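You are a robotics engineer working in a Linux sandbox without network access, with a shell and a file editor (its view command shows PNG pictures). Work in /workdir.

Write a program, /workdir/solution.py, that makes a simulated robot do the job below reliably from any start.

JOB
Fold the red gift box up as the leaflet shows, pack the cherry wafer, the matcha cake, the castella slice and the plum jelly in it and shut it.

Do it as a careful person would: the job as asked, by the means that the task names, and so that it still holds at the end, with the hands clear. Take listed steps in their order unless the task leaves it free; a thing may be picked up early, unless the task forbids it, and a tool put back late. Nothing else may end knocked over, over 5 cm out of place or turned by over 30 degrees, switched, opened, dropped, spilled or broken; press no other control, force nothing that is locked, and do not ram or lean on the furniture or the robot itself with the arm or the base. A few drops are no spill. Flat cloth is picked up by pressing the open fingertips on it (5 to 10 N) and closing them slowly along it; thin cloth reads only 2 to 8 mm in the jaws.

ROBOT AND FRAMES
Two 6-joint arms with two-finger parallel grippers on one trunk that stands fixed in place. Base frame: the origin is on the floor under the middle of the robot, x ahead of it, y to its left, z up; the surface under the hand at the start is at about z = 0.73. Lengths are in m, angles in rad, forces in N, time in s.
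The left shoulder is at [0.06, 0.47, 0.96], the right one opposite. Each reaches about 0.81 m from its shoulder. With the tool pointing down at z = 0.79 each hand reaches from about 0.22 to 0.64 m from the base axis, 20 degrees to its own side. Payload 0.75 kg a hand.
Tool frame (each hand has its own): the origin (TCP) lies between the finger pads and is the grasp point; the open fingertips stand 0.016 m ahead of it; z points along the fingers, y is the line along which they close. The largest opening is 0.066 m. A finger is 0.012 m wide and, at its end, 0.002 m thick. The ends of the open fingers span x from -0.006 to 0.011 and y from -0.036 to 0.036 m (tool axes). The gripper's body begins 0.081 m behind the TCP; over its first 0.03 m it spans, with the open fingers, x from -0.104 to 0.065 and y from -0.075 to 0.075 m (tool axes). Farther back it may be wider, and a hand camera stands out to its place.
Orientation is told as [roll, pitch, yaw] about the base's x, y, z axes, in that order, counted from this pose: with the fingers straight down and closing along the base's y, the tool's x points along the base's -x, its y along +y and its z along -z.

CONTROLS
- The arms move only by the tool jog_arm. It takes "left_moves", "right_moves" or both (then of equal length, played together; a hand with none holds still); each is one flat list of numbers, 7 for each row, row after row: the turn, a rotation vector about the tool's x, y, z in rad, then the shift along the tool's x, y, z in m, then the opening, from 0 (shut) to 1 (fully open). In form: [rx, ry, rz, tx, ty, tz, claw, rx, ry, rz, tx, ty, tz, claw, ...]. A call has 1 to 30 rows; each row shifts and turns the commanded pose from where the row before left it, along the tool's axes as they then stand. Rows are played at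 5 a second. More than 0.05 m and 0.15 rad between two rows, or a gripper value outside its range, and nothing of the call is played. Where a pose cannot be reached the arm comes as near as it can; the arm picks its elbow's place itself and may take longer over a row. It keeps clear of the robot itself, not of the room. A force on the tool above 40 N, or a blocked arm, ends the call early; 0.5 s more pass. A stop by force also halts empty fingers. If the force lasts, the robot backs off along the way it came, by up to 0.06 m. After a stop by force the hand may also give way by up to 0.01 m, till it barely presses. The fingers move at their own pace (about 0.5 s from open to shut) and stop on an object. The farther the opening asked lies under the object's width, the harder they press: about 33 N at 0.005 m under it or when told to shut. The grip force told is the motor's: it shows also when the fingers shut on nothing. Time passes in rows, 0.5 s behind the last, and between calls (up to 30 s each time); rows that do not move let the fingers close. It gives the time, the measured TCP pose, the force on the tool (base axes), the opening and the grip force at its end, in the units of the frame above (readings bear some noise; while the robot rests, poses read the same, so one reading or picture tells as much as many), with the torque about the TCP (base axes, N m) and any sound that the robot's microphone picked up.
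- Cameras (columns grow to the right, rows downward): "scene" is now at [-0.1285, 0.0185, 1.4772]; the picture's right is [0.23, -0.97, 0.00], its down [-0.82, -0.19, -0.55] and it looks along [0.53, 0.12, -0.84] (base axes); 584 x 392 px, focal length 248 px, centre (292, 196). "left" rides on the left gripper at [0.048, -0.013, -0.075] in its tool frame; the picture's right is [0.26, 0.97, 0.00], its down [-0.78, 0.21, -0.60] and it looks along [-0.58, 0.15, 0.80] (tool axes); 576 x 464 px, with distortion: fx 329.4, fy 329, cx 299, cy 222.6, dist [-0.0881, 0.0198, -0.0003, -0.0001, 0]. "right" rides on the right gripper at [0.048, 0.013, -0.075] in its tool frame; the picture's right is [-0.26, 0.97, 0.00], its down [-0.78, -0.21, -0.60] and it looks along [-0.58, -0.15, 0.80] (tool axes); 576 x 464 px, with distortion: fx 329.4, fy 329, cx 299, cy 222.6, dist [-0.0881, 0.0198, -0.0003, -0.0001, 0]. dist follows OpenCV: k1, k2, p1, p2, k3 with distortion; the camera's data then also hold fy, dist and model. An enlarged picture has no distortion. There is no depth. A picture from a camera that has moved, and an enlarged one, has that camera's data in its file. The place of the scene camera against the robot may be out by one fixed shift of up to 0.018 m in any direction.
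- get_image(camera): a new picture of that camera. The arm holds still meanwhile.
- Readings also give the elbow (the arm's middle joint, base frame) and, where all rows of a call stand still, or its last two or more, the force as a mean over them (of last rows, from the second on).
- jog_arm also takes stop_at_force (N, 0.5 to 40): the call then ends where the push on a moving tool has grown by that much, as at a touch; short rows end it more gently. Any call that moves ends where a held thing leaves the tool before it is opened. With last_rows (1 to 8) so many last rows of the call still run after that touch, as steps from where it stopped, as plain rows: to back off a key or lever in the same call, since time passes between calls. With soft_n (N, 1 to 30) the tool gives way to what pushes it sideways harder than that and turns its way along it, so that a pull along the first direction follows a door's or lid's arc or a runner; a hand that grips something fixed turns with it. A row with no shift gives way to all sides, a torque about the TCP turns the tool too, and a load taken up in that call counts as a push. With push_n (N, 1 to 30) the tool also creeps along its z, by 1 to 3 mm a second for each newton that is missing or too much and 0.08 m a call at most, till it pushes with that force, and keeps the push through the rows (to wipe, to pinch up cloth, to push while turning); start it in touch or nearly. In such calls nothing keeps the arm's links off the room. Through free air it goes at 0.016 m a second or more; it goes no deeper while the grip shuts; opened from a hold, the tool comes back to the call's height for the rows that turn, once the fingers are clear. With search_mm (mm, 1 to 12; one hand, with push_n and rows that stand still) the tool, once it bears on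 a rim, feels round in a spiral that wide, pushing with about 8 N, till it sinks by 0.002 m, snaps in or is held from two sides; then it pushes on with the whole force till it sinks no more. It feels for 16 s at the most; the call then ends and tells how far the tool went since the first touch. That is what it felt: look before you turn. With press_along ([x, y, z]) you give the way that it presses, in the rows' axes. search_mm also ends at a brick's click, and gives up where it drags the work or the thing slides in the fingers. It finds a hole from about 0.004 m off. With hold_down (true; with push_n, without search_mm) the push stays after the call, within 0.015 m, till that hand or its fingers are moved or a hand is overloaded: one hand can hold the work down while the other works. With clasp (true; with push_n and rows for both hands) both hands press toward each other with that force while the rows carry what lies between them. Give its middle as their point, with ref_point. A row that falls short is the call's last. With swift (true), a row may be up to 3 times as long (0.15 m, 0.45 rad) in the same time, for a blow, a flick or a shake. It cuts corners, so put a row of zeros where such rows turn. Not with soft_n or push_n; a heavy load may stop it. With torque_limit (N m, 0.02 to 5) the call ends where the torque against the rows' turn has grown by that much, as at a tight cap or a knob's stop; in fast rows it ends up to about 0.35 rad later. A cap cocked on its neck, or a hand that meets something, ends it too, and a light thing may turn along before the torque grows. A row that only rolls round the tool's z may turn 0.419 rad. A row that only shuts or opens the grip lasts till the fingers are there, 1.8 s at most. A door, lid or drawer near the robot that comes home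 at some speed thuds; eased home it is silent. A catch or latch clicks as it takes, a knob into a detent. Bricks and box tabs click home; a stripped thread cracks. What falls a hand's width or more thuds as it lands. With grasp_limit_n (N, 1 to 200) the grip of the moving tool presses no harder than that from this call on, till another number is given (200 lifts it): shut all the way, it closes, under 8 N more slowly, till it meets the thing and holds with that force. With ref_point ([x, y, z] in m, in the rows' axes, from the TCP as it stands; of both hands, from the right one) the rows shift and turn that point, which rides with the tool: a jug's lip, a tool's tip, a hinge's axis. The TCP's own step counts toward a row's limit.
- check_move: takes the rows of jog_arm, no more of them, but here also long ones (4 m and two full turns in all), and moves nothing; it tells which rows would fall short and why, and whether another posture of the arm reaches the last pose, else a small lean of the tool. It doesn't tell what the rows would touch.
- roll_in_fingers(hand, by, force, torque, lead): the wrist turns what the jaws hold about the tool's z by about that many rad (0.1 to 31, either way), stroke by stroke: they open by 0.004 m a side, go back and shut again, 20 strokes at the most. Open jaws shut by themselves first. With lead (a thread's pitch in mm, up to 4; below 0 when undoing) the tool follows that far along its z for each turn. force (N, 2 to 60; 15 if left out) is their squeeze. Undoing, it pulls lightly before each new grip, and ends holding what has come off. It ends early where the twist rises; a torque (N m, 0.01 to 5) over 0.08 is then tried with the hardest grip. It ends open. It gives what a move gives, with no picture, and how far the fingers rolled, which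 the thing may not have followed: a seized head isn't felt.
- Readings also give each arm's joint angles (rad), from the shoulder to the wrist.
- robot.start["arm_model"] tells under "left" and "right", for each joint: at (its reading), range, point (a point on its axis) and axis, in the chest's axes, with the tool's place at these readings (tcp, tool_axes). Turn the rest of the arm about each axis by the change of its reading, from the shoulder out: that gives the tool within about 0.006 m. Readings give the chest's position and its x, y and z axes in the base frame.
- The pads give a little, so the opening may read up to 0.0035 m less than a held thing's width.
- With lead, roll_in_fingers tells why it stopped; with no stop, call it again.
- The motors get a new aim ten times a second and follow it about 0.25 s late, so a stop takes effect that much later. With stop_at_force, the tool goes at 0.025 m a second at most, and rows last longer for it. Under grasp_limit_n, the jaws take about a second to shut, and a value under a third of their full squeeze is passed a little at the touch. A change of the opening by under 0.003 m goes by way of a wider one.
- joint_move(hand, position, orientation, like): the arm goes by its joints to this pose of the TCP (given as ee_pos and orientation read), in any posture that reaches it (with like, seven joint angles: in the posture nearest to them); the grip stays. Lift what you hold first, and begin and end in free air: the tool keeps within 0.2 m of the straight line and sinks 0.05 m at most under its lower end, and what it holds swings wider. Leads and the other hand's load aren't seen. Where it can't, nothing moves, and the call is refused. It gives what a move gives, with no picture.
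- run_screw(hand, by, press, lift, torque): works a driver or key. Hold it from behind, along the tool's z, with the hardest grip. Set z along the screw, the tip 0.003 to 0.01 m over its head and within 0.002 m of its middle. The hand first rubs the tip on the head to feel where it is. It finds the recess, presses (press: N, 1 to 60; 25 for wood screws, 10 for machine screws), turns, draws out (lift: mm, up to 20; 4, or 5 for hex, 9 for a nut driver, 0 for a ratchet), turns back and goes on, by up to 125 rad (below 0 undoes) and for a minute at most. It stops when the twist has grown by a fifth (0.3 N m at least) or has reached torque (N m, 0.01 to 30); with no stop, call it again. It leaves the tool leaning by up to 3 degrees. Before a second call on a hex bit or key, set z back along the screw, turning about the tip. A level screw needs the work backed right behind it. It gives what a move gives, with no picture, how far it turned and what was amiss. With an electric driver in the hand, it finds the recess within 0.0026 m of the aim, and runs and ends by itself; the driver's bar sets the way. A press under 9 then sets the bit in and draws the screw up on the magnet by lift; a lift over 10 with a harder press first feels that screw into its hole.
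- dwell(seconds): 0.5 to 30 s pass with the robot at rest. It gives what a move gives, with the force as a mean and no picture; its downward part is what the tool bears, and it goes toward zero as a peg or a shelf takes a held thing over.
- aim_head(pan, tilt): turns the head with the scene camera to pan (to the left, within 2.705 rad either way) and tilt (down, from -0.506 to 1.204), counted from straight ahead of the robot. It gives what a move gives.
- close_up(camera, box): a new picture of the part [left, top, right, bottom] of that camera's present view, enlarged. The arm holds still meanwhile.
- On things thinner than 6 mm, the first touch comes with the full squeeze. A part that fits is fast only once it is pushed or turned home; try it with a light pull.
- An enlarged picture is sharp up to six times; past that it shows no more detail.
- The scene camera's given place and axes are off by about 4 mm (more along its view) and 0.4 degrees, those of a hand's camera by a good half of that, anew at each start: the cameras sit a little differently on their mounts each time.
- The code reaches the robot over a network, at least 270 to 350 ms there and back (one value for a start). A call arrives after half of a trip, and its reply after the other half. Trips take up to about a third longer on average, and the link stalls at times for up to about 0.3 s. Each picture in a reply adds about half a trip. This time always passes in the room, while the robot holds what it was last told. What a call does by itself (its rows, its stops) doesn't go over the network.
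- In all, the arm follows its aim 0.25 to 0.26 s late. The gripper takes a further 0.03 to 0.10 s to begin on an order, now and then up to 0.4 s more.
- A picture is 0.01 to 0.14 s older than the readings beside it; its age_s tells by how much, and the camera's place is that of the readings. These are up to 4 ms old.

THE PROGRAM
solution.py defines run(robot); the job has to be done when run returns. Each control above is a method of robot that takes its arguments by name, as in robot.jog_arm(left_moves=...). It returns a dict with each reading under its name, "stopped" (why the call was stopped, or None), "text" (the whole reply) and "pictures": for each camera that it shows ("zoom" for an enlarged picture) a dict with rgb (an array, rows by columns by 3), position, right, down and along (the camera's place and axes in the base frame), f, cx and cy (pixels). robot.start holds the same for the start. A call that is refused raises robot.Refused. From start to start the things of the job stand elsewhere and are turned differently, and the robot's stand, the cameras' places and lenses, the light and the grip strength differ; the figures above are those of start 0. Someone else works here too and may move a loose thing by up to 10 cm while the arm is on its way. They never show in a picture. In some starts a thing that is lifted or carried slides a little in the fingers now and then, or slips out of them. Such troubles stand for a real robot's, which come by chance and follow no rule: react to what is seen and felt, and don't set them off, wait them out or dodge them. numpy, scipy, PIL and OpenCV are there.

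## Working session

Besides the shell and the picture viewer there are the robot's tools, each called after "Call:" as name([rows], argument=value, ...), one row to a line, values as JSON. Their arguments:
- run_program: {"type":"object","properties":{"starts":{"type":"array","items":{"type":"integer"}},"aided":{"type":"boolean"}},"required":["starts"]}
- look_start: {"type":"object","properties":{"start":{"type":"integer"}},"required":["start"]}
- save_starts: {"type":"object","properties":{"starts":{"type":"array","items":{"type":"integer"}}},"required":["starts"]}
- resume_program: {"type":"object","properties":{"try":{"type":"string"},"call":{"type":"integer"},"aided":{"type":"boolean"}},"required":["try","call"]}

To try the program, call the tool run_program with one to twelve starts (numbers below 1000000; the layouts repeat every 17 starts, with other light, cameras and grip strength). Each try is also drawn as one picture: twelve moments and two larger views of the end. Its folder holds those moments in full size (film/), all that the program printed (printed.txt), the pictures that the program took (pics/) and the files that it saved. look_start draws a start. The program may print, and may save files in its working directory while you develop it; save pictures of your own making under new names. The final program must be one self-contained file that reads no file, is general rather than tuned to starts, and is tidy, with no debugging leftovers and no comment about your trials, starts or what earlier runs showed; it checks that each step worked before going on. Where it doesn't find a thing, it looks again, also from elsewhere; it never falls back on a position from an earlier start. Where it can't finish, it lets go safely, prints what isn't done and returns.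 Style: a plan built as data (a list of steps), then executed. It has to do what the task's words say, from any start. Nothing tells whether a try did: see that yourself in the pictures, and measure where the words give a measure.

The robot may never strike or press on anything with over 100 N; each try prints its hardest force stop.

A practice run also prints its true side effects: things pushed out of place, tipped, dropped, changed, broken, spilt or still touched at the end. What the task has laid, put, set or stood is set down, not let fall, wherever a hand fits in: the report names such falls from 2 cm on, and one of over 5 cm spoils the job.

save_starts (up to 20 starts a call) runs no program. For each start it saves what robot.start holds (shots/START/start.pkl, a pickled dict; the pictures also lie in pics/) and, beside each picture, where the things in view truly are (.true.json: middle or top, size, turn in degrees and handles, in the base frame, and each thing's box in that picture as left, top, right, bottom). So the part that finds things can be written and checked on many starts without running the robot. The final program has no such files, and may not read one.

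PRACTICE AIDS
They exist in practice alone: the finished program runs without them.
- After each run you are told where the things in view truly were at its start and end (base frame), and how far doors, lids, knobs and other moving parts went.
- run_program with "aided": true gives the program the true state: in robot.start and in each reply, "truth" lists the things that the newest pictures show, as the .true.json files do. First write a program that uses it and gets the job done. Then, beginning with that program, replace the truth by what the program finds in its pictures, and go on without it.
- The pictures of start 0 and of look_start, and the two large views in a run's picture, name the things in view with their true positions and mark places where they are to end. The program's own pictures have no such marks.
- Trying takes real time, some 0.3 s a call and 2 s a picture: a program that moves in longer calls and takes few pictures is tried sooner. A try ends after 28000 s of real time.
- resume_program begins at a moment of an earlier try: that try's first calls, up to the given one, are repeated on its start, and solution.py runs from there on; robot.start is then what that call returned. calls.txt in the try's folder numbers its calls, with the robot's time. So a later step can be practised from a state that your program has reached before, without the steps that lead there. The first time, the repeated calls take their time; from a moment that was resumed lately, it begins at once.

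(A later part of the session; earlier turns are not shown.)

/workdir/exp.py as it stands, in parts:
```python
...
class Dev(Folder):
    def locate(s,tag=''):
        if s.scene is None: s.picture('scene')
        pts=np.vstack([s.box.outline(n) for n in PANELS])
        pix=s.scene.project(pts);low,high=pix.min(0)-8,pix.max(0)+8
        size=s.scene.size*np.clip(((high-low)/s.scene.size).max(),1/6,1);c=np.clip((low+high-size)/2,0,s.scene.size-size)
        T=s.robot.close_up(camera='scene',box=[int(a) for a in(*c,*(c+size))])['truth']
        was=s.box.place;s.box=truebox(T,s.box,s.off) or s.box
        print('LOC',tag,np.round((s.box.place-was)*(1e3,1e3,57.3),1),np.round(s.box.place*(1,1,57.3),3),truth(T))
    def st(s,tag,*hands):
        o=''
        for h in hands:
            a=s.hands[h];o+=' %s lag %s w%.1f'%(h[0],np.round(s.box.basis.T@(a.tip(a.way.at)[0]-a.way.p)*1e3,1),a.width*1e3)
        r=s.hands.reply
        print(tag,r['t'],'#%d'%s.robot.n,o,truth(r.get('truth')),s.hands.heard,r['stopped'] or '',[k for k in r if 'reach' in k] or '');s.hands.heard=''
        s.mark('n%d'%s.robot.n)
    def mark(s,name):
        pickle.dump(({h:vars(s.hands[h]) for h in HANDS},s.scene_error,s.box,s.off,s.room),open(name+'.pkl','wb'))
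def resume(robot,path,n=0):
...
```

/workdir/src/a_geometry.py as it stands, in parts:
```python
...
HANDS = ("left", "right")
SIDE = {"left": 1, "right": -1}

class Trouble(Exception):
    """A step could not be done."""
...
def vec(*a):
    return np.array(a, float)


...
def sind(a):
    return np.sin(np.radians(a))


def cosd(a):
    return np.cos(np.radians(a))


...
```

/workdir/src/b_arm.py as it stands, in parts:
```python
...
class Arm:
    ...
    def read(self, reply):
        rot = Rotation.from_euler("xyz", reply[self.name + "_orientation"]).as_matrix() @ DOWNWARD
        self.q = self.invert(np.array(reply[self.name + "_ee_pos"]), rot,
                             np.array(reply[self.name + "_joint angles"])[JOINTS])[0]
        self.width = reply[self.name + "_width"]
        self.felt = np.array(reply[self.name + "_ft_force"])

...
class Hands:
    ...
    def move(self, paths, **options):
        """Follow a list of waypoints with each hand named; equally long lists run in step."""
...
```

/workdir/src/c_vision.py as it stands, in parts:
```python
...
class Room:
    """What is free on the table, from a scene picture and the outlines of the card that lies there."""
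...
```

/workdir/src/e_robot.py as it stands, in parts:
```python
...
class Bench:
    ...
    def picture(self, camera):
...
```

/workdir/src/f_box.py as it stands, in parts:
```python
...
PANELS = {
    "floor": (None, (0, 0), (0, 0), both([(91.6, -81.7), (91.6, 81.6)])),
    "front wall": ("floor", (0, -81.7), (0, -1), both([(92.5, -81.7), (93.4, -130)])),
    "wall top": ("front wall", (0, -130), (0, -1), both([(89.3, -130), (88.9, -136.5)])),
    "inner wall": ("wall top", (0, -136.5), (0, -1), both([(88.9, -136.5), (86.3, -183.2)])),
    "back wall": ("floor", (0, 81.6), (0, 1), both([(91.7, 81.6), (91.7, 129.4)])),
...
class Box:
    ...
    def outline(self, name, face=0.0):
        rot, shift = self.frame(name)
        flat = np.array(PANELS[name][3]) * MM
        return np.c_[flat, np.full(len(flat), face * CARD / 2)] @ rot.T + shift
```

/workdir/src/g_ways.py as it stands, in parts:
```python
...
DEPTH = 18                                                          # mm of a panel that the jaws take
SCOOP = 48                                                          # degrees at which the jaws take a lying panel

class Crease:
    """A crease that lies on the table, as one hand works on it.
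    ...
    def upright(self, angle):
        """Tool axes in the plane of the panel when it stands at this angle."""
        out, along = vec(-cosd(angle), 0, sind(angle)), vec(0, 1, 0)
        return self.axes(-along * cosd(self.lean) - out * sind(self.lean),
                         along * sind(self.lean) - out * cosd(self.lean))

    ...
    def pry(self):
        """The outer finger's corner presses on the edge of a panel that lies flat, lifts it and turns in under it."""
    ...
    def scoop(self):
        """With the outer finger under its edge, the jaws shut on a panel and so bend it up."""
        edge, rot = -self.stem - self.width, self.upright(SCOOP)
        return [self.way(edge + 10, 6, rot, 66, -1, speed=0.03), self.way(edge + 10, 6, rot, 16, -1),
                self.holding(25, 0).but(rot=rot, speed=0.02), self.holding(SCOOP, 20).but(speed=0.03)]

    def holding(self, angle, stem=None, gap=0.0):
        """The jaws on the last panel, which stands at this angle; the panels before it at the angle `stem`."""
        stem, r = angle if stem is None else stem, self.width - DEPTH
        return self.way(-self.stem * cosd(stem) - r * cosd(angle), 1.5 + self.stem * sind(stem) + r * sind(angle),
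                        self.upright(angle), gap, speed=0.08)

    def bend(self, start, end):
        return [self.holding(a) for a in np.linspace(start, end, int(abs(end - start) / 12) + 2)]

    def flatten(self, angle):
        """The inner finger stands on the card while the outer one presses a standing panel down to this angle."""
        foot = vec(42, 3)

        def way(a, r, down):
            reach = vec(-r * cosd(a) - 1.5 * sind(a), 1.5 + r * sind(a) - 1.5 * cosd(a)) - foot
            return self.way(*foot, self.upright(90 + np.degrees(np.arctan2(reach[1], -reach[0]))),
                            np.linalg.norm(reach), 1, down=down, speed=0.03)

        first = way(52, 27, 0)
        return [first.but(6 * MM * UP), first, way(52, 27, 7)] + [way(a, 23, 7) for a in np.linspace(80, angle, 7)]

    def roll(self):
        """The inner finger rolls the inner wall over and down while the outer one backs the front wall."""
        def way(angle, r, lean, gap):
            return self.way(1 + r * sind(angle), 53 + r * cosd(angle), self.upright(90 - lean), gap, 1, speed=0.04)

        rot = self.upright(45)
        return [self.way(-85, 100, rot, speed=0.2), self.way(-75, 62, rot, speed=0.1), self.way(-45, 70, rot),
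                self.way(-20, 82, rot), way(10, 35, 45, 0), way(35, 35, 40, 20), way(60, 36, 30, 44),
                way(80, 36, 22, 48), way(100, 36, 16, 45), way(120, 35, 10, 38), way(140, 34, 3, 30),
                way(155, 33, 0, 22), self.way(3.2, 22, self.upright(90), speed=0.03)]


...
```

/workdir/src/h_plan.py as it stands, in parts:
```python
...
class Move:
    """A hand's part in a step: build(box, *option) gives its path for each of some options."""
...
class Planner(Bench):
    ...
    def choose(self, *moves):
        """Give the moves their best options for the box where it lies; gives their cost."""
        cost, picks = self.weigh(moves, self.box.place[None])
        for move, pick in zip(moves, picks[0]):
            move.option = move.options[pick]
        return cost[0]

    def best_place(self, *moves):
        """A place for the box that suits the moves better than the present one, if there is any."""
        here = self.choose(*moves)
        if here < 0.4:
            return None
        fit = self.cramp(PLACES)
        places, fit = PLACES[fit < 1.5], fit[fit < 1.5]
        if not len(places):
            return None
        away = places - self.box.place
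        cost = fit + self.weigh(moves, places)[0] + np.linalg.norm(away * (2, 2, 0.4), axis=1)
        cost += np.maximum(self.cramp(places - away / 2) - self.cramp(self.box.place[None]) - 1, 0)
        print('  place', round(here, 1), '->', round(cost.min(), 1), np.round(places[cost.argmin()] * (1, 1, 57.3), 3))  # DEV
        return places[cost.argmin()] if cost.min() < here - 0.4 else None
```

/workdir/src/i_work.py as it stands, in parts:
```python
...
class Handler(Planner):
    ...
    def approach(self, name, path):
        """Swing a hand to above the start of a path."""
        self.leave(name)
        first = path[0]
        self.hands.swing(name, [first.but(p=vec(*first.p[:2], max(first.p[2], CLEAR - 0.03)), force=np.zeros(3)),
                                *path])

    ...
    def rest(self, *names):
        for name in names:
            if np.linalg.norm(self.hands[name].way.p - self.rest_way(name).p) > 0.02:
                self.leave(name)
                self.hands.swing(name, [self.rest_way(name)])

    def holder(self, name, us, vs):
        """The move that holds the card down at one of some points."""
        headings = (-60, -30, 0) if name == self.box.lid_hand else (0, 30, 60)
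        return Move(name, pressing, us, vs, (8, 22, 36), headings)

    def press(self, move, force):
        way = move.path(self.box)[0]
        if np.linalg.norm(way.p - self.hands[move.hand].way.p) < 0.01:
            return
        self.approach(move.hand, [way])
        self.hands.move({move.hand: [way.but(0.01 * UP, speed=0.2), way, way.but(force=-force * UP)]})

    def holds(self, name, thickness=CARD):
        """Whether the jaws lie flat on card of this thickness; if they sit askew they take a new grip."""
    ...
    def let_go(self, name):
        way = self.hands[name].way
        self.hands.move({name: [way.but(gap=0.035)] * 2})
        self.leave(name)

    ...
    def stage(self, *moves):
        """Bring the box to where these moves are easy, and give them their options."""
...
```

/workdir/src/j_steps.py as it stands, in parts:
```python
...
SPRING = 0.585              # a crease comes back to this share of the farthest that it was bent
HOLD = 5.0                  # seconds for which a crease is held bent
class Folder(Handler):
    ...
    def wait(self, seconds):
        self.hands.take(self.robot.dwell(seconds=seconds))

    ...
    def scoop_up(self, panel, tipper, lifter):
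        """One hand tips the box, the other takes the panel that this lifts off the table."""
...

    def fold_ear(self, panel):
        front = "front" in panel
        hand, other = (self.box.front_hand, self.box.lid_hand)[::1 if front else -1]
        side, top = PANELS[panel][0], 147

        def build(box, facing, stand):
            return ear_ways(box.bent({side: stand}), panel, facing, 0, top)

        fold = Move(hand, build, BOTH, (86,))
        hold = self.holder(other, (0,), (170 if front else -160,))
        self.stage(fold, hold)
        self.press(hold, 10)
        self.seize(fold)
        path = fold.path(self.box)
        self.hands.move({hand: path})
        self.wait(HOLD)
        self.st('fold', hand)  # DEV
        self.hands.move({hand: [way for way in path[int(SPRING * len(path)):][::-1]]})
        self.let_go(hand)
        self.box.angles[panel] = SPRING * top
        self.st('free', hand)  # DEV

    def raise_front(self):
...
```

```bash
cd /workdir && cat > solution.py <<'E'
import sys;sys.path.insert(0,'/workdir')
from exp import *
def run(robot):
    s=resume(robot,'039',161);H=s.hands;F,L='right','left';robot=s.robot
    roll=Move(F,lambda b,spot,along,lean:Crease(b,'front wall',F,spot,along,lean).roll(),(0,),BOTH,(-15,0,15))
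    hold=s.holder(L,(0,),(120,))
    s.stage(roll,hold);s.press(hold,12)
    path=roll.path(s.box);s.approach(F,path);H.move({F:path[:2]});s.st('behind',F)
    def ang():
        d={t['name'][13:]:t.get('now') for t in H.reply['truth']}
        return [d.get(k) for k in ('front wall','wall top','inner wall','left side','right side','left front ear','right front ear')]
    for k,w in enumerate(path[2:]):
        H.move({F:w});a=H[F]
        print(k,'#',robot.n,ang(),np.round(s.box.basis.T@(a.tip(a.way.at)[0]-a.way.p)*1e3,1),round(a.width*1e3,1),H.heard);s.mark('n%d'%robot.n)
        if k in(4,7,9): s.locate()
    s.wait(2);s.st('squeezed',F);s.let_go(F);s.rest(F,L);s.st('done');s.locate()
E
```

```text
(no output)
```

Call:
resume_program(try="039_start6", call=161, aided=true)

```text
start 6: the program ran to its end; ended at 483 s after 26 calls; force stops 0; side effects: none; picture: runs/040_start6/film.png
truly, at the start (base frame, m): red gift box middle [0.454, -0.016, 0.731], turned 5.0 degrees; cherry wafer middle [0.376, 0.439, 0.743], turned -66.0 degrees; red gift box inside top [0.454, -0.014, 0.733], turned 5.0 degrees; matcha cake middle [0.369, -0.412, 0.743], turned 13.0 degrees; castella slice middle [0.469, 0.476, 0.743], turned -71.0 degrees; plum jelly middle [0.341, -0.316, 0.743], turned 22.0 degrees; red gift box left front ear middle [0.349, -0.134, 0.731], turned to -0.0 degrees (shut 90.0, open 0.0); red gift box left side middle [0.339, -0.027, 0.731], turned to 0.0 degrees (shut 90.0, open 0.0); red gift box left lid wing middle [0.329, 0.183, 0.731], turned to 0.0 degrees (shut 90.0, open 0.0); red gift box front wall middle [0.464, -0.121, 0.731], turned to -0.0 degrees (shut 90.0, open 0.0); red gift box lid middle [0.434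, 0.19, 0.731], turned to 0.0 degrees (shut 90.0, open 0.0); red gift box wall top middle [0.466, -0.148, 0.731], turned to -0.0 degrees (shut 90.0, open 0.0); red gift box inner wall middle [0.469, -0.175, 0.731], turned to 0.0 degrees (shut 90.0, open 0.0); red gift box lid flap middle [0.425, 0.285, 0.731], turned to 0.0 degrees (shut 90.0, open 0.0); red gift box left back ear middle [0.329, 0.078, 0.731], turned to 0.0 degrees (shut 90.0, open 0.0); red gift box back wall middle [0.444, 0.09, 0.731], turned to -0.0 degrees (shut 90.0, open 0.0)
truly, at the end (base frame, m): red gift box middle [0.357, 0.02, 0.732], turned 5.0 degrees; cherry wafer middle [0.376, 0.439, 0.743], turned -66.0 degrees; red gift box inside top [0.357, 0.022, 0.733], turned 5.0 degrees; matcha cake middle [0.369, -0.412, 0.743], turned 13.0 degrees; castella slice middle [0.469, 0.476, 0.743], turned -71.0 degrees; plum jelly middle [0.341, -0.316, 0.743], turned 22.0 degrees; brown sweets tray middle [0.355, -0.364, 0.737], turned 17.0 degrees; red gift box lid flap middle [0.331, 0.321, 0.732], turned to 0.1 degrees (shut 90.0, open 0.0); black sweets tray middle [0.423, 0.458, 0.737], turned -69.0 degrees; red gift box lid middle [0.339, 0.226, 0.731], turned to 0.0 degrees (shut 90.0, open 0.0); red gift box left lid wing middle [0.234, 0.22, 0.732], turned to 1.1 degrees (shut 90.0, open 0.0); red gift box right lid wing middle [0.444, 0.238, 0.732], turned to 1.0 degrees (shut 90.0, open 0.0); red gift box back wall middle [0.348, 0.126, 0.732], turned to -0.0 degrees (shut 90.0, open 0.0); red gift box left back ear middle [0.27, 0.092, 0.766], turned to 87.6 degrees (shut 90.0, open 0.0); red gift box right back ear middle [0.43, 0.107, 0.766], turned to 86.6 degrees (shut 90.0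, open 0.0); red gift box wall top middle [0.365, -0.067, 0.776], turned to 139.4 degrees (shut 90.0, open 0.0)
truly, parts that move: red gift box left front ear turns from 90 (shut) to 0 (open) degrees: -0 at the start, -0 to 166.2 on the way, 160.6 at the end; red gift box left side turns from 90 (shut) to 0 (open) degrees: 0 at the start, 0 to 75 on the way, 59.6 at the end; red gift box left lid wing turns from 90 (shut) to 0 (open) degrees: 0 at the start, 0 to 1.2 on the way, 1.1 at the end; red gift box front wall turns from 90 (shut) to 0 (open) degrees: -0 at the start, -0.3 to 112.3 on the way, 80.1 at the end; red gift box lid turns from 90 (shut) to 0 (open) degrees: 0 at the start, -0.1 to 1.1 on the way, 0 at the end; red gift box wall top turns from 90 (shut) to 0 (open) degrees: -0 at the start, -0.8 to 141.4 on the way, 139.4 at the end; red gift box inner wall turns from 90 (shut) to 0 (open) degrees: 0 at the start, 0 to 19.5 on the way, 15.4 at the end; red gift box lid flap turns from 90 (shut) to 0 (open) degrees: 0 at the start, 0 to 0.1 on the way, 0.1 at the end
  staged 0.0 [(0, 1, 0), (0, 120, 8, -60)]
behind 447.4 #165  r lag [-1.   0.3  0.4] w0.2 box [0.357, 0.02, 0.731] 5 tilt 0; inner wall 7.1; wall top 0.6; Lback ear 87.7; Rback ear 86.7; front wall 47.5; Rfront ear 85.5; Lfront ear 85.3; Llid wing 1.1; Rlid wing 1.1   
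0 # 166 [54.7, 1.1, 7.8, None, None, 85.3, 85.5] [-1.4 -1.4 -0.1] 0.2 
1 # 167 [68.4, 1.4, 7.9, None, None, 85.3, 85.5] [-0.3 -2.9 -0.9] 0.2 
2 # 168 [85.3, 1.7, 7.9, None, None, 88.1, 88.2] [ 0.1 -4.1 -1.7] 0.2 
3 # 169 [95.2, 7.3, 12.5, None, 74.7, 109.6, 111.5] [ 0.  -5.1 -1.6] 19.7 
4 # 170 [104.3, 13.1, 17.2, None, 70.2, 146.2, 149.8] [ 0.7 -6.5 -2.9] 44.2 
LOC  [-1.   1.   0.1] [0.362 0.02  5.131] box [0.357, 0.02, 0.733] 5 tilt 1; back wall 1.2; wall top 11.3; inner wall 16.9; front wall 105.3; Lback ear 87.6; Rback ear 86.6; Rfront ear 148.2; Lfront ear 146.1; Rside 68.3
5 # 173 [108.7, 25.5, 19.4, None, 63.9, 150.3, 150.6] [ 1.5 -3.   0.4] 47.6 
6 # 174 [110.5, 38.7, 19.5, None, 61.2, 150.7, 150.8] [1.8 1.4 7.4] 44.8 
7 # 175 [112.0, 49.4, 19.1, None, 59.3, 154.4, 154.4] [ 2.1  8.5 13.8] 38.2 
LOC  [-0.   0.4 -0.1] [0.362 0.021 5.053] box [0.357, 0.02, 0.731] 5 tilt 0; wall top 51.6; inner wall 19.1; front wall 112.3; Lback ear 87.6; Rback ear 86.6; Rfront ear 154.8; Lfront ear 154.8; Rside 58.4
8 # 177 [109.7, 73.0, 18.7, None, 57.8, 162.0, 162.0] [ 1.7 14.7 15.5] 31.1 
9 # 178 [93.2, 115.8, 17.2, None, 59.2, 166.2, 166.2] [ 1.2  9.  10.1] 23.0 
LOC  [ 0.  -0.2  0. ] [0.362 0.021 5.096] box [0.357, 0.02, 0.731] 5 tilt 0; wall top 118.4; inner wall 17.2; front wall 91.4; Lback ear 87.6; Rback ear 86.6; Rfront ear 165.8; Lfront ear 165.8; Rside 59.2
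10 # 180 [89.3, 141.2, 5.1, None, 59.4, 164.9, 164.8] [1.1 4.2 9.8] 14.5 
squeezed 468.2 #181  r lag [1.1 4.  9.8] w14.4 box [0.357, 0.02, 0.731] 5 tilt 0; wall top 141.4; front wall 89.1; inner wall 5; Lback ear 87.6; Rback ear 86.6; Rfront ear 164.7; Lfront ear 164.8; Rside 59.4   
done 482.0 #186  box [0.357, 0.02, 0.732] 5 tilt 0; Llid wing 1.1; Rlid wing 1; Lback ear 87.6; Rback ear 86.6; wall top 139.4   
LOC  [0.2 0.1 0.2] [0.362 0.021 5.282] box [0.357, 0.02, 0.732] 5 tilt 0; Llid wing 1.1; Rlid wing 1; Lback ear 87.6; Rback ear 86.6; wall top 139.4
```

```bash
cd /workdir && python3 - <<'E'
def sub(path,a,b,n=1):
    s=open(path).read();assert a in s,(path,a);open(path,'w').write(s.replace(a,b) if n==0 else s.replace(a,b,n))
s=open('src/g_ways.py').read()
i=s.index('    def flatten(self, angle):');j=s.index('    def roll(self):')
s=s[:i]+'''    def flatten(self, top):
        """The jaws open till the inner finger stands on the card, and the outer one presses the panel further down."""
        foot, r = vec(self.width + 2, 4), self.width - DEPTH

        def way(a, down):
            reach = vec(-r * cosd(a) - 1.5 * sind(a), 1.5 + r * sind(a) - 1.5 * cosd(a)) - foot
            return self.way(*foot, self.upright(90 + np.degrees(np.arctan2(reach[1], -reach[0]))),
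                            np.linalg.norm(reach), 1, down=down, speed=0.04)

        return [self.holding(PINCH, gap=5), way(PINCH, 0), way(PINCH, 5)] + [
            way(a, 7) for a in np.linspace(PINCH, top, 5)[1:]]

'''+s[j:]
s=s.replace('''SCOOP = 48 ''','''PINCH = 128                                                         # degrees to which the shut jaws can bend a panel
SCOOP = 48 ''')
open('src/g_ways.py','w').write(s)
sub('src/j_steps.py','''    def fold_ear(''','''    def pry_up(self, panel, choices):
        """One hand holds the blank down, the other lifts the edge of a flat panel and takes it."""
        def build(box, hand, spot, along):
            crease = Crease(box, panel, hand, spot, along)
            return crease.pry() + crease.scoop() + crease.bend(SCOOP, 90)

        pairs = [(Move(hand, build, [hand], [spot], [along]), self.holder(OTHER[hand], [u], [v]))
                 for hand, spot, along, u, v in choices]
        print('  pry costs', [round(self.choose(*pair), 1) for pair in pairs])  # DEV
        lifter, hold = min(pairs, key=lambda pair: self.choose(*pair))
        crease = Crease(self.box, panel, *lifter.option)
        self.press(hold, 15)
        self.approach(lifter.hand, lifter.path(self.box))
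        self.hands.move({lifter.hand: crease.pry() + crease.scoop()})
        self.st('pried', lifter.hand)  # DEV
        if not self.holds(lifter.hand):
            raise Trouble("the %s hand did not get under the %s" % (lifter.hand, panel))
        self.rest(hold.hand)
        return crease

    def crease_over(self, crease, top):
        """Bend a pinched panel over to this angle, hold it there, and bring it back to where it will rest."""
        press = crease.flatten(top)
        self.hands.move({crease.hand: crease.bend(SCOOP, PINCH) + press})
        self.wait(HOLD)
        self.st('over', crease.hand)  # DEV
        self.hands.move({crease.hand: press[::-1] + crease.bend(PINCH, SPRING * top)})
        self.let_go(crease.hand)
        self.box.angles[crease.name] = SPRING * top
        self.st('free', crease.hand)  # DEV

    def fold_near_side(self):
        front, lid = self.box.front_hand, self.box.lid_hand
        choices = [(front, v, 1, 116, v + 30) for v in (-20, 5, 30, 55)]
        choices += [(lid, v, -1, 116, v - 30) for v in (20, 55)]
        self.crease_over(self.pry_up("near side", choices), 158)

    def fold_far_side(self):
        tipper = self.tipper(self.box.lid_hand, 134, 7)
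        lifter = self.lifter(self.box.front_hand, "far side", (-55, -30), PINCH)
        self.stage(tipper, lifter)
        crease = self.scoop_up("far side", tipper, lifter)
        self.let_go(tipper.hand)
        self.rest(tipper.hand)
        self.crease_over(crease, 158)

    def fold_ear(''')
sub('src/a_geometry.py','SIDE = {','OTHER = dict(zip(HANDS, HANDS[::-1]))\nSIDE = {')
sub('src/h_plan.py','if here < 0.4:','if here < 0.7:')
E
cat > solution.py <<'E'
import sys;sys.path.insert(0,'/workdir')
from exp import *
def run(robot):
    s=resume(robot,'031_start6/cal.pkl',35);H=s.hands;F,L='right','left';robot=s.robot
    s.locate();s.room=Room(s.picture('scene'),[s.box.outline(n) for n in PANELS])
    for f in (s.fold_near_side,s.fold_far_side):
        f();s.rest(L,F);s.locate();s.st('==')
    for n in ('near front ear','far front ear','near back ear','far back ear'):
        s.fold_ear(n)
    s.rest(L,F);s.locate();s.st('==ears')
    s.raise_front()
    s.rest(L,F);s.locate();s.st('==front')
E
```

```text
(no output)
```

Call:
resume_program(try="031_start6", call=35, aided=true)

```text
start 6: the program crashed; ended at 90 s after 9 calls; force stops 0; side effects: gb box right side is still touched; picture: runs/041_start6/film.png
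truly, at the start (base frame, m): red gift box middle [0.454, -0.016, 0.731], turned 5.0 degrees; cherry wafer middle [0.376, 0.439, 0.743], turned -66.0 degrees; red gift box inside top [0.454, -0.014, 0.733], turned 5.0 degrees; matcha cake middle [0.369, -0.412, 0.743], turned 13.0 degrees; castella slice middle [0.469, 0.476, 0.743], turned -71.0 degrees; plum jelly middle [0.341, -0.316, 0.743], turned 22.0 degrees; red gift box left front ear middle [0.349, -0.134, 0.731], turned to -0.0 degrees (shut 90.0, open 0.0); red gift box left side middle [0.339, -0.027, 0.731], turned to 0.0 degrees (shut 90.0, open 0.0); red gift box left lid wing middle [0.329, 0.183, 0.731], turned to 0.0 degrees (shut 90.0, open 0.0); red gift box front wall middle [0.464, -0.121, 0.731], turned to -0.0 degrees (shut 90.0, open 0.0); red gift box lid middle [0.434, 0.19, 0.731], turned to 0.0 degrees (shut 90.0, open 0.0); red gift box wall top middle [0.466, -0.148, 0.731], turned to -0.0 degrees (shut 90.0, open 0.0); red gift box inner wall middle [0.469, -0.175, 0.731], turned to 0.0 degrees (shut 90.0, open 0.0); red gift box lid flap middle [0.425, 0.285, 0.731], turned to 0.0 degrees (shut 90.0, open 0.0); red gift box left back ear middle [0.329, 0.078, 0.731], turned to 0.0 degrees (shut 90.0, open 0.0); red gift box back wall middle [0.444, 0.09, 0.731], turned to -0.0 degrees (shut 90.0, open 0.0)
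truly, at the end (base frame, m): red gift box middle [0.454, -0.015, 0.732], turned 6.0 degrees; cherry wafer middle [0.376, 0.439, 0.743], turned -66.0 degrees; red gift box inside top [0.454, -0.013, 0.733], turned 6.0 degrees; matcha cake middle [0.369, -0.412, 0.743], turned 13.0 degrees; castella slice middle [0.469, 0.476, 0.743], turned -71.0 degrees; plum jelly middle [0.341, -0.316, 0.743], turned 22.0 degrees; red gift box right side middle [0.57, -0.004, 0.731], turned to -0.0 degrees (shut 90.0, open 0.0); red gift box right front ear middle [0.58, -0.111, 0.732], turned to 0.1 degrees (shut 90.0, open 0.0); red gift box right back ear middle [0.559, 0.101, 0.732], turned to 0.1 degrees (shut 90.0, open 0.0); red gift box left side middle [0.339, -0.026, 0.732], turned to -0.0 degrees (shut 90.0, open 0.0); red gift box left back ear middle [0.329, 0.078, 0.732], turned to 0.0 degrees (shut 90.0, open 0.0); red gift box front wall middle [0.465, -0.12, 0.732], turned to 0.0 degrees (shut 90.0, open 0.0); red gift box back wall middle [0.444, 0.09, 0.732], turned to 0.0 degrees (shut 90.0, open 0.0); red gift box wall top middle [0.467, -0.148, 0.732], turned to -0.0 degrees (shut 90.0, open 0.0); red gift box left front ear middle [0.35, -0.133, 0.732], turned to -0.0 degrees (shut 90.0, open 0.0); red gift box inner wall middle [0.47, -0.174, 0.732], turned to -0.0 degrees (shut 90.0, open 0.0)
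truly, parts that move: red gift box left front ear turns from 90 (shut) to 0 (open) degrees: -0 at the start, -0 to -0 on the way, -0 at the end; red gift box left side turns from 90 (shut) to 0 (open) degrees: 0 at the start, 0 to 0 on the way, -0 at the end; red gift box left lid wing turns from 90 (shut) to 0 (open) degrees: 0 at the start, 0 to 0 on the way, 0 at the end; red gift box front wall turns from 90 (shut) to 0 (open) degrees: -0 at the start, -0 to -0 on the way, 0 at the end; red gift box lid turns from 90 (shut) to 0 (open) degrees: 0 at the start, 0 to 0 on the way, 0 at the end; red gift box wall top turns from 90 (shut) to 0 (open) degrees: -0 at the start, -0 to -0 on the way, -0 at the end; red gift box inner wall turns from 90 (shut) to 0 (open) degrees: 0 at the start, 0 to 0 on the way, -0 at the end; red gift box lid flap turns from 90 (shut) to 0 (open) degrees: 0 at the start, 0 to 0 on the way, 0 at the end
LOC  [ 0.  0. -0.] [ 0.459 -0.015  5.647] box [0.454, -0.016, 0.731] 5 tilt 0
  pry costs [np.float64(12.4), np.float64(10.9), np.float64(62.9), np.float64(54.2), np.float64(4.1), np.float64(6.9)]
BRANCH left [ 1.12  0.83  1.   -0.24  1.37 -0.03] [ 1.24  0.77  1.81 -2.02  0.53  1.45]
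BRANCH left [ 1.12  0.84  0.98 -0.25  1.37 -0.03] [ 1.21  0.74  1.8  -2.    0.5   1.39]
pried 87.7 #43  l lag [ 1.3  8.4 80.9] w8.4 box [0.454, -0.015, 0.732] 6 tilt 0   ['left hand out of reach, approached as far as the arm can']
BRANCH left [ 1.12  0.84  0.98 -0.25  1.37 -0.03] [ 1.21  0.74  1.8  -2.    0.5   1.39]
Traceback (most recent call last):
  File "solution.py", line 7, in run
    f();s.rest(L,F);s.locate();s.st('==')
    ~^^
  File "/workdir/src/j_steps.py", line 82, in fold_near_side
    self.crease_over(self.pry_up("near side", choices), 158)
                     ~~~~~~~~~~~^^^^^^^^^^^^^^^^^^^^^^
  File "/workdir/src/j_steps.py", line 63, in pry_up
    raise Trouble("the %s hand did not get under the %s" % (lifter.hand, panel))
a_geometry.Trouble: the left hand did not get under the near side
```

```bash
cd /workdir && tail -9 runs/041_start6/calls.txt | cut -c1-200; ls runs/041_start6 runs/041_start6/film
```

```text
36 71.2 s get_image
37 71.9 s close_up
38 72.4 s get_image
39 78.1 s jog_arm
40 81.0 s jog_arm
41 84.9 s jog_arm
42 86.1 s jog_arm
43 87.7 s jog_arm
44 90.0 s jog_arm
runs/041_start6:
calls.txt
film
film.png
n43.pkl
pics
printed.txt
solution.py

runs/041_start6/film:
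00_0s.png
01_5s.png
02_22s.png
03_30s.png
04_39s.png
05_46s.png
06_61s.png
07_71s.png
08_71s.png
09_72s.png
10_85s.png
11_90s.png
```

View /workdir/runs/041_start6/film.png

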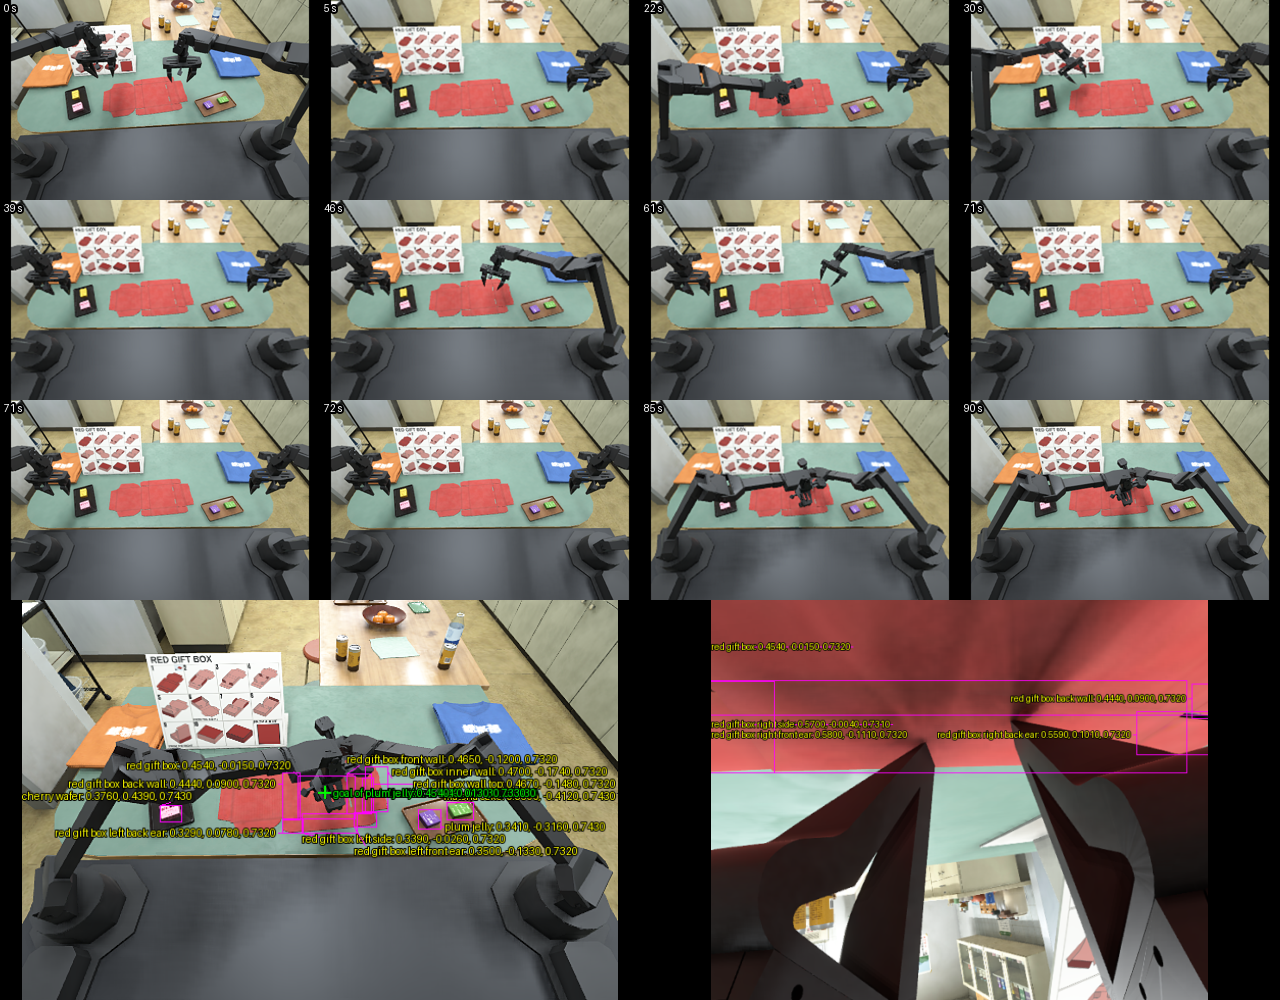

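```bash
cd /workdir && cp solution.py /tmp/seq2.py && cat > solution.py <<'E'
import sys;sys.path.insert(0,'/workdir')
from exp import *
def run(robot):
    s=resume(robot,'031_start6/cal.pkl',35);H=s.hands;F,L='right','left';robot=s.robot
    s.locate();s.room=Room(s.picture('scene'),[s.box.outline(n) for n in PANELS])
    raw=robot.r
    class W:
        start=raw.start
        def __getattr__(self,k): return getattr(raw,k)
        def jog_arm(self,**a):
            c=raw.check_move(**a);print('CHECK',len(list(a.values())[0])//7,c['text'][:400])
            r=raw.jog_arm(**a)
            if any('reach' in k for k in r): print(r['text'][:1500],H[L].aim);raise SystemExit
            return r
    robot.r=W()
    s.fold_near_side()
E
```

```text
(no output)
```

Call:
resume_program(try="031_start6", call=35, aided=true)

```text
start 6: the program ran to its end; ended at 89 s after 11 calls; force stops 0; side effects: gb box right side is still touched; picture: runs/042_start6/film.png
truly, at the start (base frame, m): red gift box middle [0.454, -0.016, 0.731], turned 5.0 degrees; cherry wafer middle [0.376, 0.439, 0.743], turned -66.0 degrees; red gift box inside top [0.454, -0.014, 0.733], turned 5.0 degrees; matcha cake middle [0.369, -0.412, 0.743], turned 13.0 degrees; castella slice middle [0.469, 0.476, 0.743], turned -71.0 degrees; plum jelly middle [0.341, -0.316, 0.743], turned 22.0 degrees; red gift box left front ear middle [0.349, -0.134, 0.731], turned to -0.0 degrees (shut 90.0, open 0.0); red gift box left side middle [0.339, -0.027, 0.731], turned to 0.0 degrees (shut 90.0, open 0.0); red gift box left lid wing middle [0.329, 0.183, 0.731], turned to 0.0 degrees (shut 90.0, open 0.0); red gift box front wall middle [0.464, -0.121, 0.731], turned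 to -0.0 degrees (shut 90.0, open 0.0); red gift box lid middle [0.434, 0.19, 0.731], turned to 0.0 degrees (shut 90.0, open 0.0); red gift box wall top middle [0.466, -0.148, 0.731], turned to -0.0 degrees (shut 90.0, open 0.0); red gift box inner wall middle [0.469, -0.175, 0.731], turned to 0.0 degrees (shut 90.0, open 0.0); red gift box lid flap middle [0.425, 0.285, 0.731], turned to 0.0 degrees (shut 90.0, open 0.0); red gift box left back ear middle [0.329, 0.078, 0.731], turned to 0.0 degrees (shut 90.0, open 0.0); red gift box back wall middle [0.444, 0.09, 0.731], turned to -0.0 degrees (shut 90.0, open 0.0)
truly, at the end (base frame, m): red gift box middle [0.454, -0.016, 0.731], turned 5.0 degrees; cherry wafer middle [0.376, 0.439, 0.743], turned -66.0 degrees; red gift box inside top [0.454, -0.014, 0.733], turned 5.0 degrees; matcha cake middle [0.369, -0.412, 0.743], turned 13.0 degrees; castella slice middle [0.469, 0.476, 0.743], turned -71.0 degrees; plum jelly middle [0.341, -0.316, 0.743], turned 22.0 degrees; red gift box right side middle [0.569, -0.005, 0.731], turned to -0.0 degrees (shut 90.0, open 0.0); red gift box right front ear middle [0.579, -0.112, 0.732], turned to 0.1 degrees (shut 90.0, open 0.0); red gift box right back ear middle [0.559, 0.1, 0.732], turned to 0.1 degrees (shut 90.0, open 0.0); red gift box left side middle [0.339, -0.026, 0.732], turned to -0.0 degrees (shut 90.0, open 0.0); red gift box left back ear middle [0.329, 0.078, 0.732], turned to -0.0 degrees (shut 90.0, open 0.0); red gift box front wall middle [0.464, -0.121, 0.732], turned to 0.0 degrees (shut 90.0, open 0.0); red gift box back wall middle [0.444, 0.09, 0.732], turned to 0.0 degrees (shut 90.0, open 0.0); red gift box wall top middle [0.466, -0.148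, 0.732], turned to -0.0 degrees (shut 90.0, open 0.0); red gift box left front ear middle [0.349, -0.133, 0.732], turned to -0.0 degrees (shut 90.0, open 0.0); red gift box inner wall middle [0.469, -0.175, 0.732], turned to -0.0 degrees (shut 90.0, open 0.0)
truly, parts that move: red gift box left front ear turns from 90 (shut) to 0 (open) degrees: -0 at the start, -0 to -0 on the way, -0 at the end; red gift box left side turns from 90 (shut) to 0 (open) degrees: 0 at the start, 0 to 0 on the way, -0 at the end; red gift box left lid wing turns from 90 (shut) to 0 (open) degrees: 0 at the start, 0 to 0 on the way, 0 at the end; red gift box front wall turns from 90 (shut) to 0 (open) degrees: -0 at the start, -0 to -0 on the way, 0 at the end; red gift box lid turns from 90 (shut) to 0 (open) degrees: 0 at the start, 0 to 0 on the way, -0 at the end; red gift box wall top turns from 90 (shut) to 0 (open) degrees: -0 at the start, -0 to -0 on the way, -0 at the end; red gift box inner wall turns from 90 (shut) to 0 (open) degrees: 0 at the start, 0 to 0 on the way, -0 at the end; red gift box lid flap turns from 90 (shut) to 0 (open) degrees: 0 at the start, 0 to 0 on the way, 0 at the end
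LOC  [ 0.  0. -0.] [ 0.459 -0.015  5.647] box [0.454, -0.016, 0.731] 5 tilt 0
  pry costs [np.float64(12.4), np.float64(10.9), np.float64(62.9), np.float64(54.2), np.float64(4.1), np.float64(6.9)]
CHECK 16 every row is in reach
CHECK 10 every row is in reach
CHECK 15 every row is in reach
CHECK 30 left hand would fall short: row 1, 2, 3, 4, 5, 7, 8, 9 (row 1: the arm would meet the other arm; short by 0.032 m and 0.017 rad; another posture of the arm reaches the last pose)
t: 88.8
left_ee_pos: [0.3377, 0.0012, 0.8502]
left_orientation: [0.238, 0.063, -1.192]
left_ft_force: [-2.5, 6.4, 1.2]
left_wrist_torque: [0.06, 0.05, 0.07]
left_width: 0.0661
left_gripper_force: 0.0
left_joint angles: [1.124, 0.829, 0.0, 0.993, -0.246, 1.372, -0.023]
left_elbow: [0.1731, 0.2356, 1.1159]
left hand out of reach, approached as far as the arm can: row 1 (row 1: the arm would meet the other arm; short by 0.034 m and 0.017 rad)
right_ee_pos: [0.5628, -0.0142, 0.7507]
right_orientation: [-0.03, -0.608, 0.663]
right_ft_force: [2.1, 0.7, 15.7]
right_wrist_torque: [0.11, -0.33, 0.08]
right_width: 0.0302
right_gripper_force: 0.6
right_joint angles: [0.761, 1.1, 0.0, 0.913, -0.168, 0.532, 0.225]
right_elbow: [0.273, -0.2652, 1.0451]
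left joints allow a turn about the tool's z of: [2.967, -2.967]
chest position: [-0.0002, -0.0, 0.9601]
chest axes: [[1.0, 0.0, 0.0002], [0.0, 1.0, -0.0001], [-0.0002, 0.0001, 1.0]]
head pan, tilt: [0.0, 0.93] [ 1.2422  0.7732  1.8077 -2.0248  0.5317  1.4457]
```

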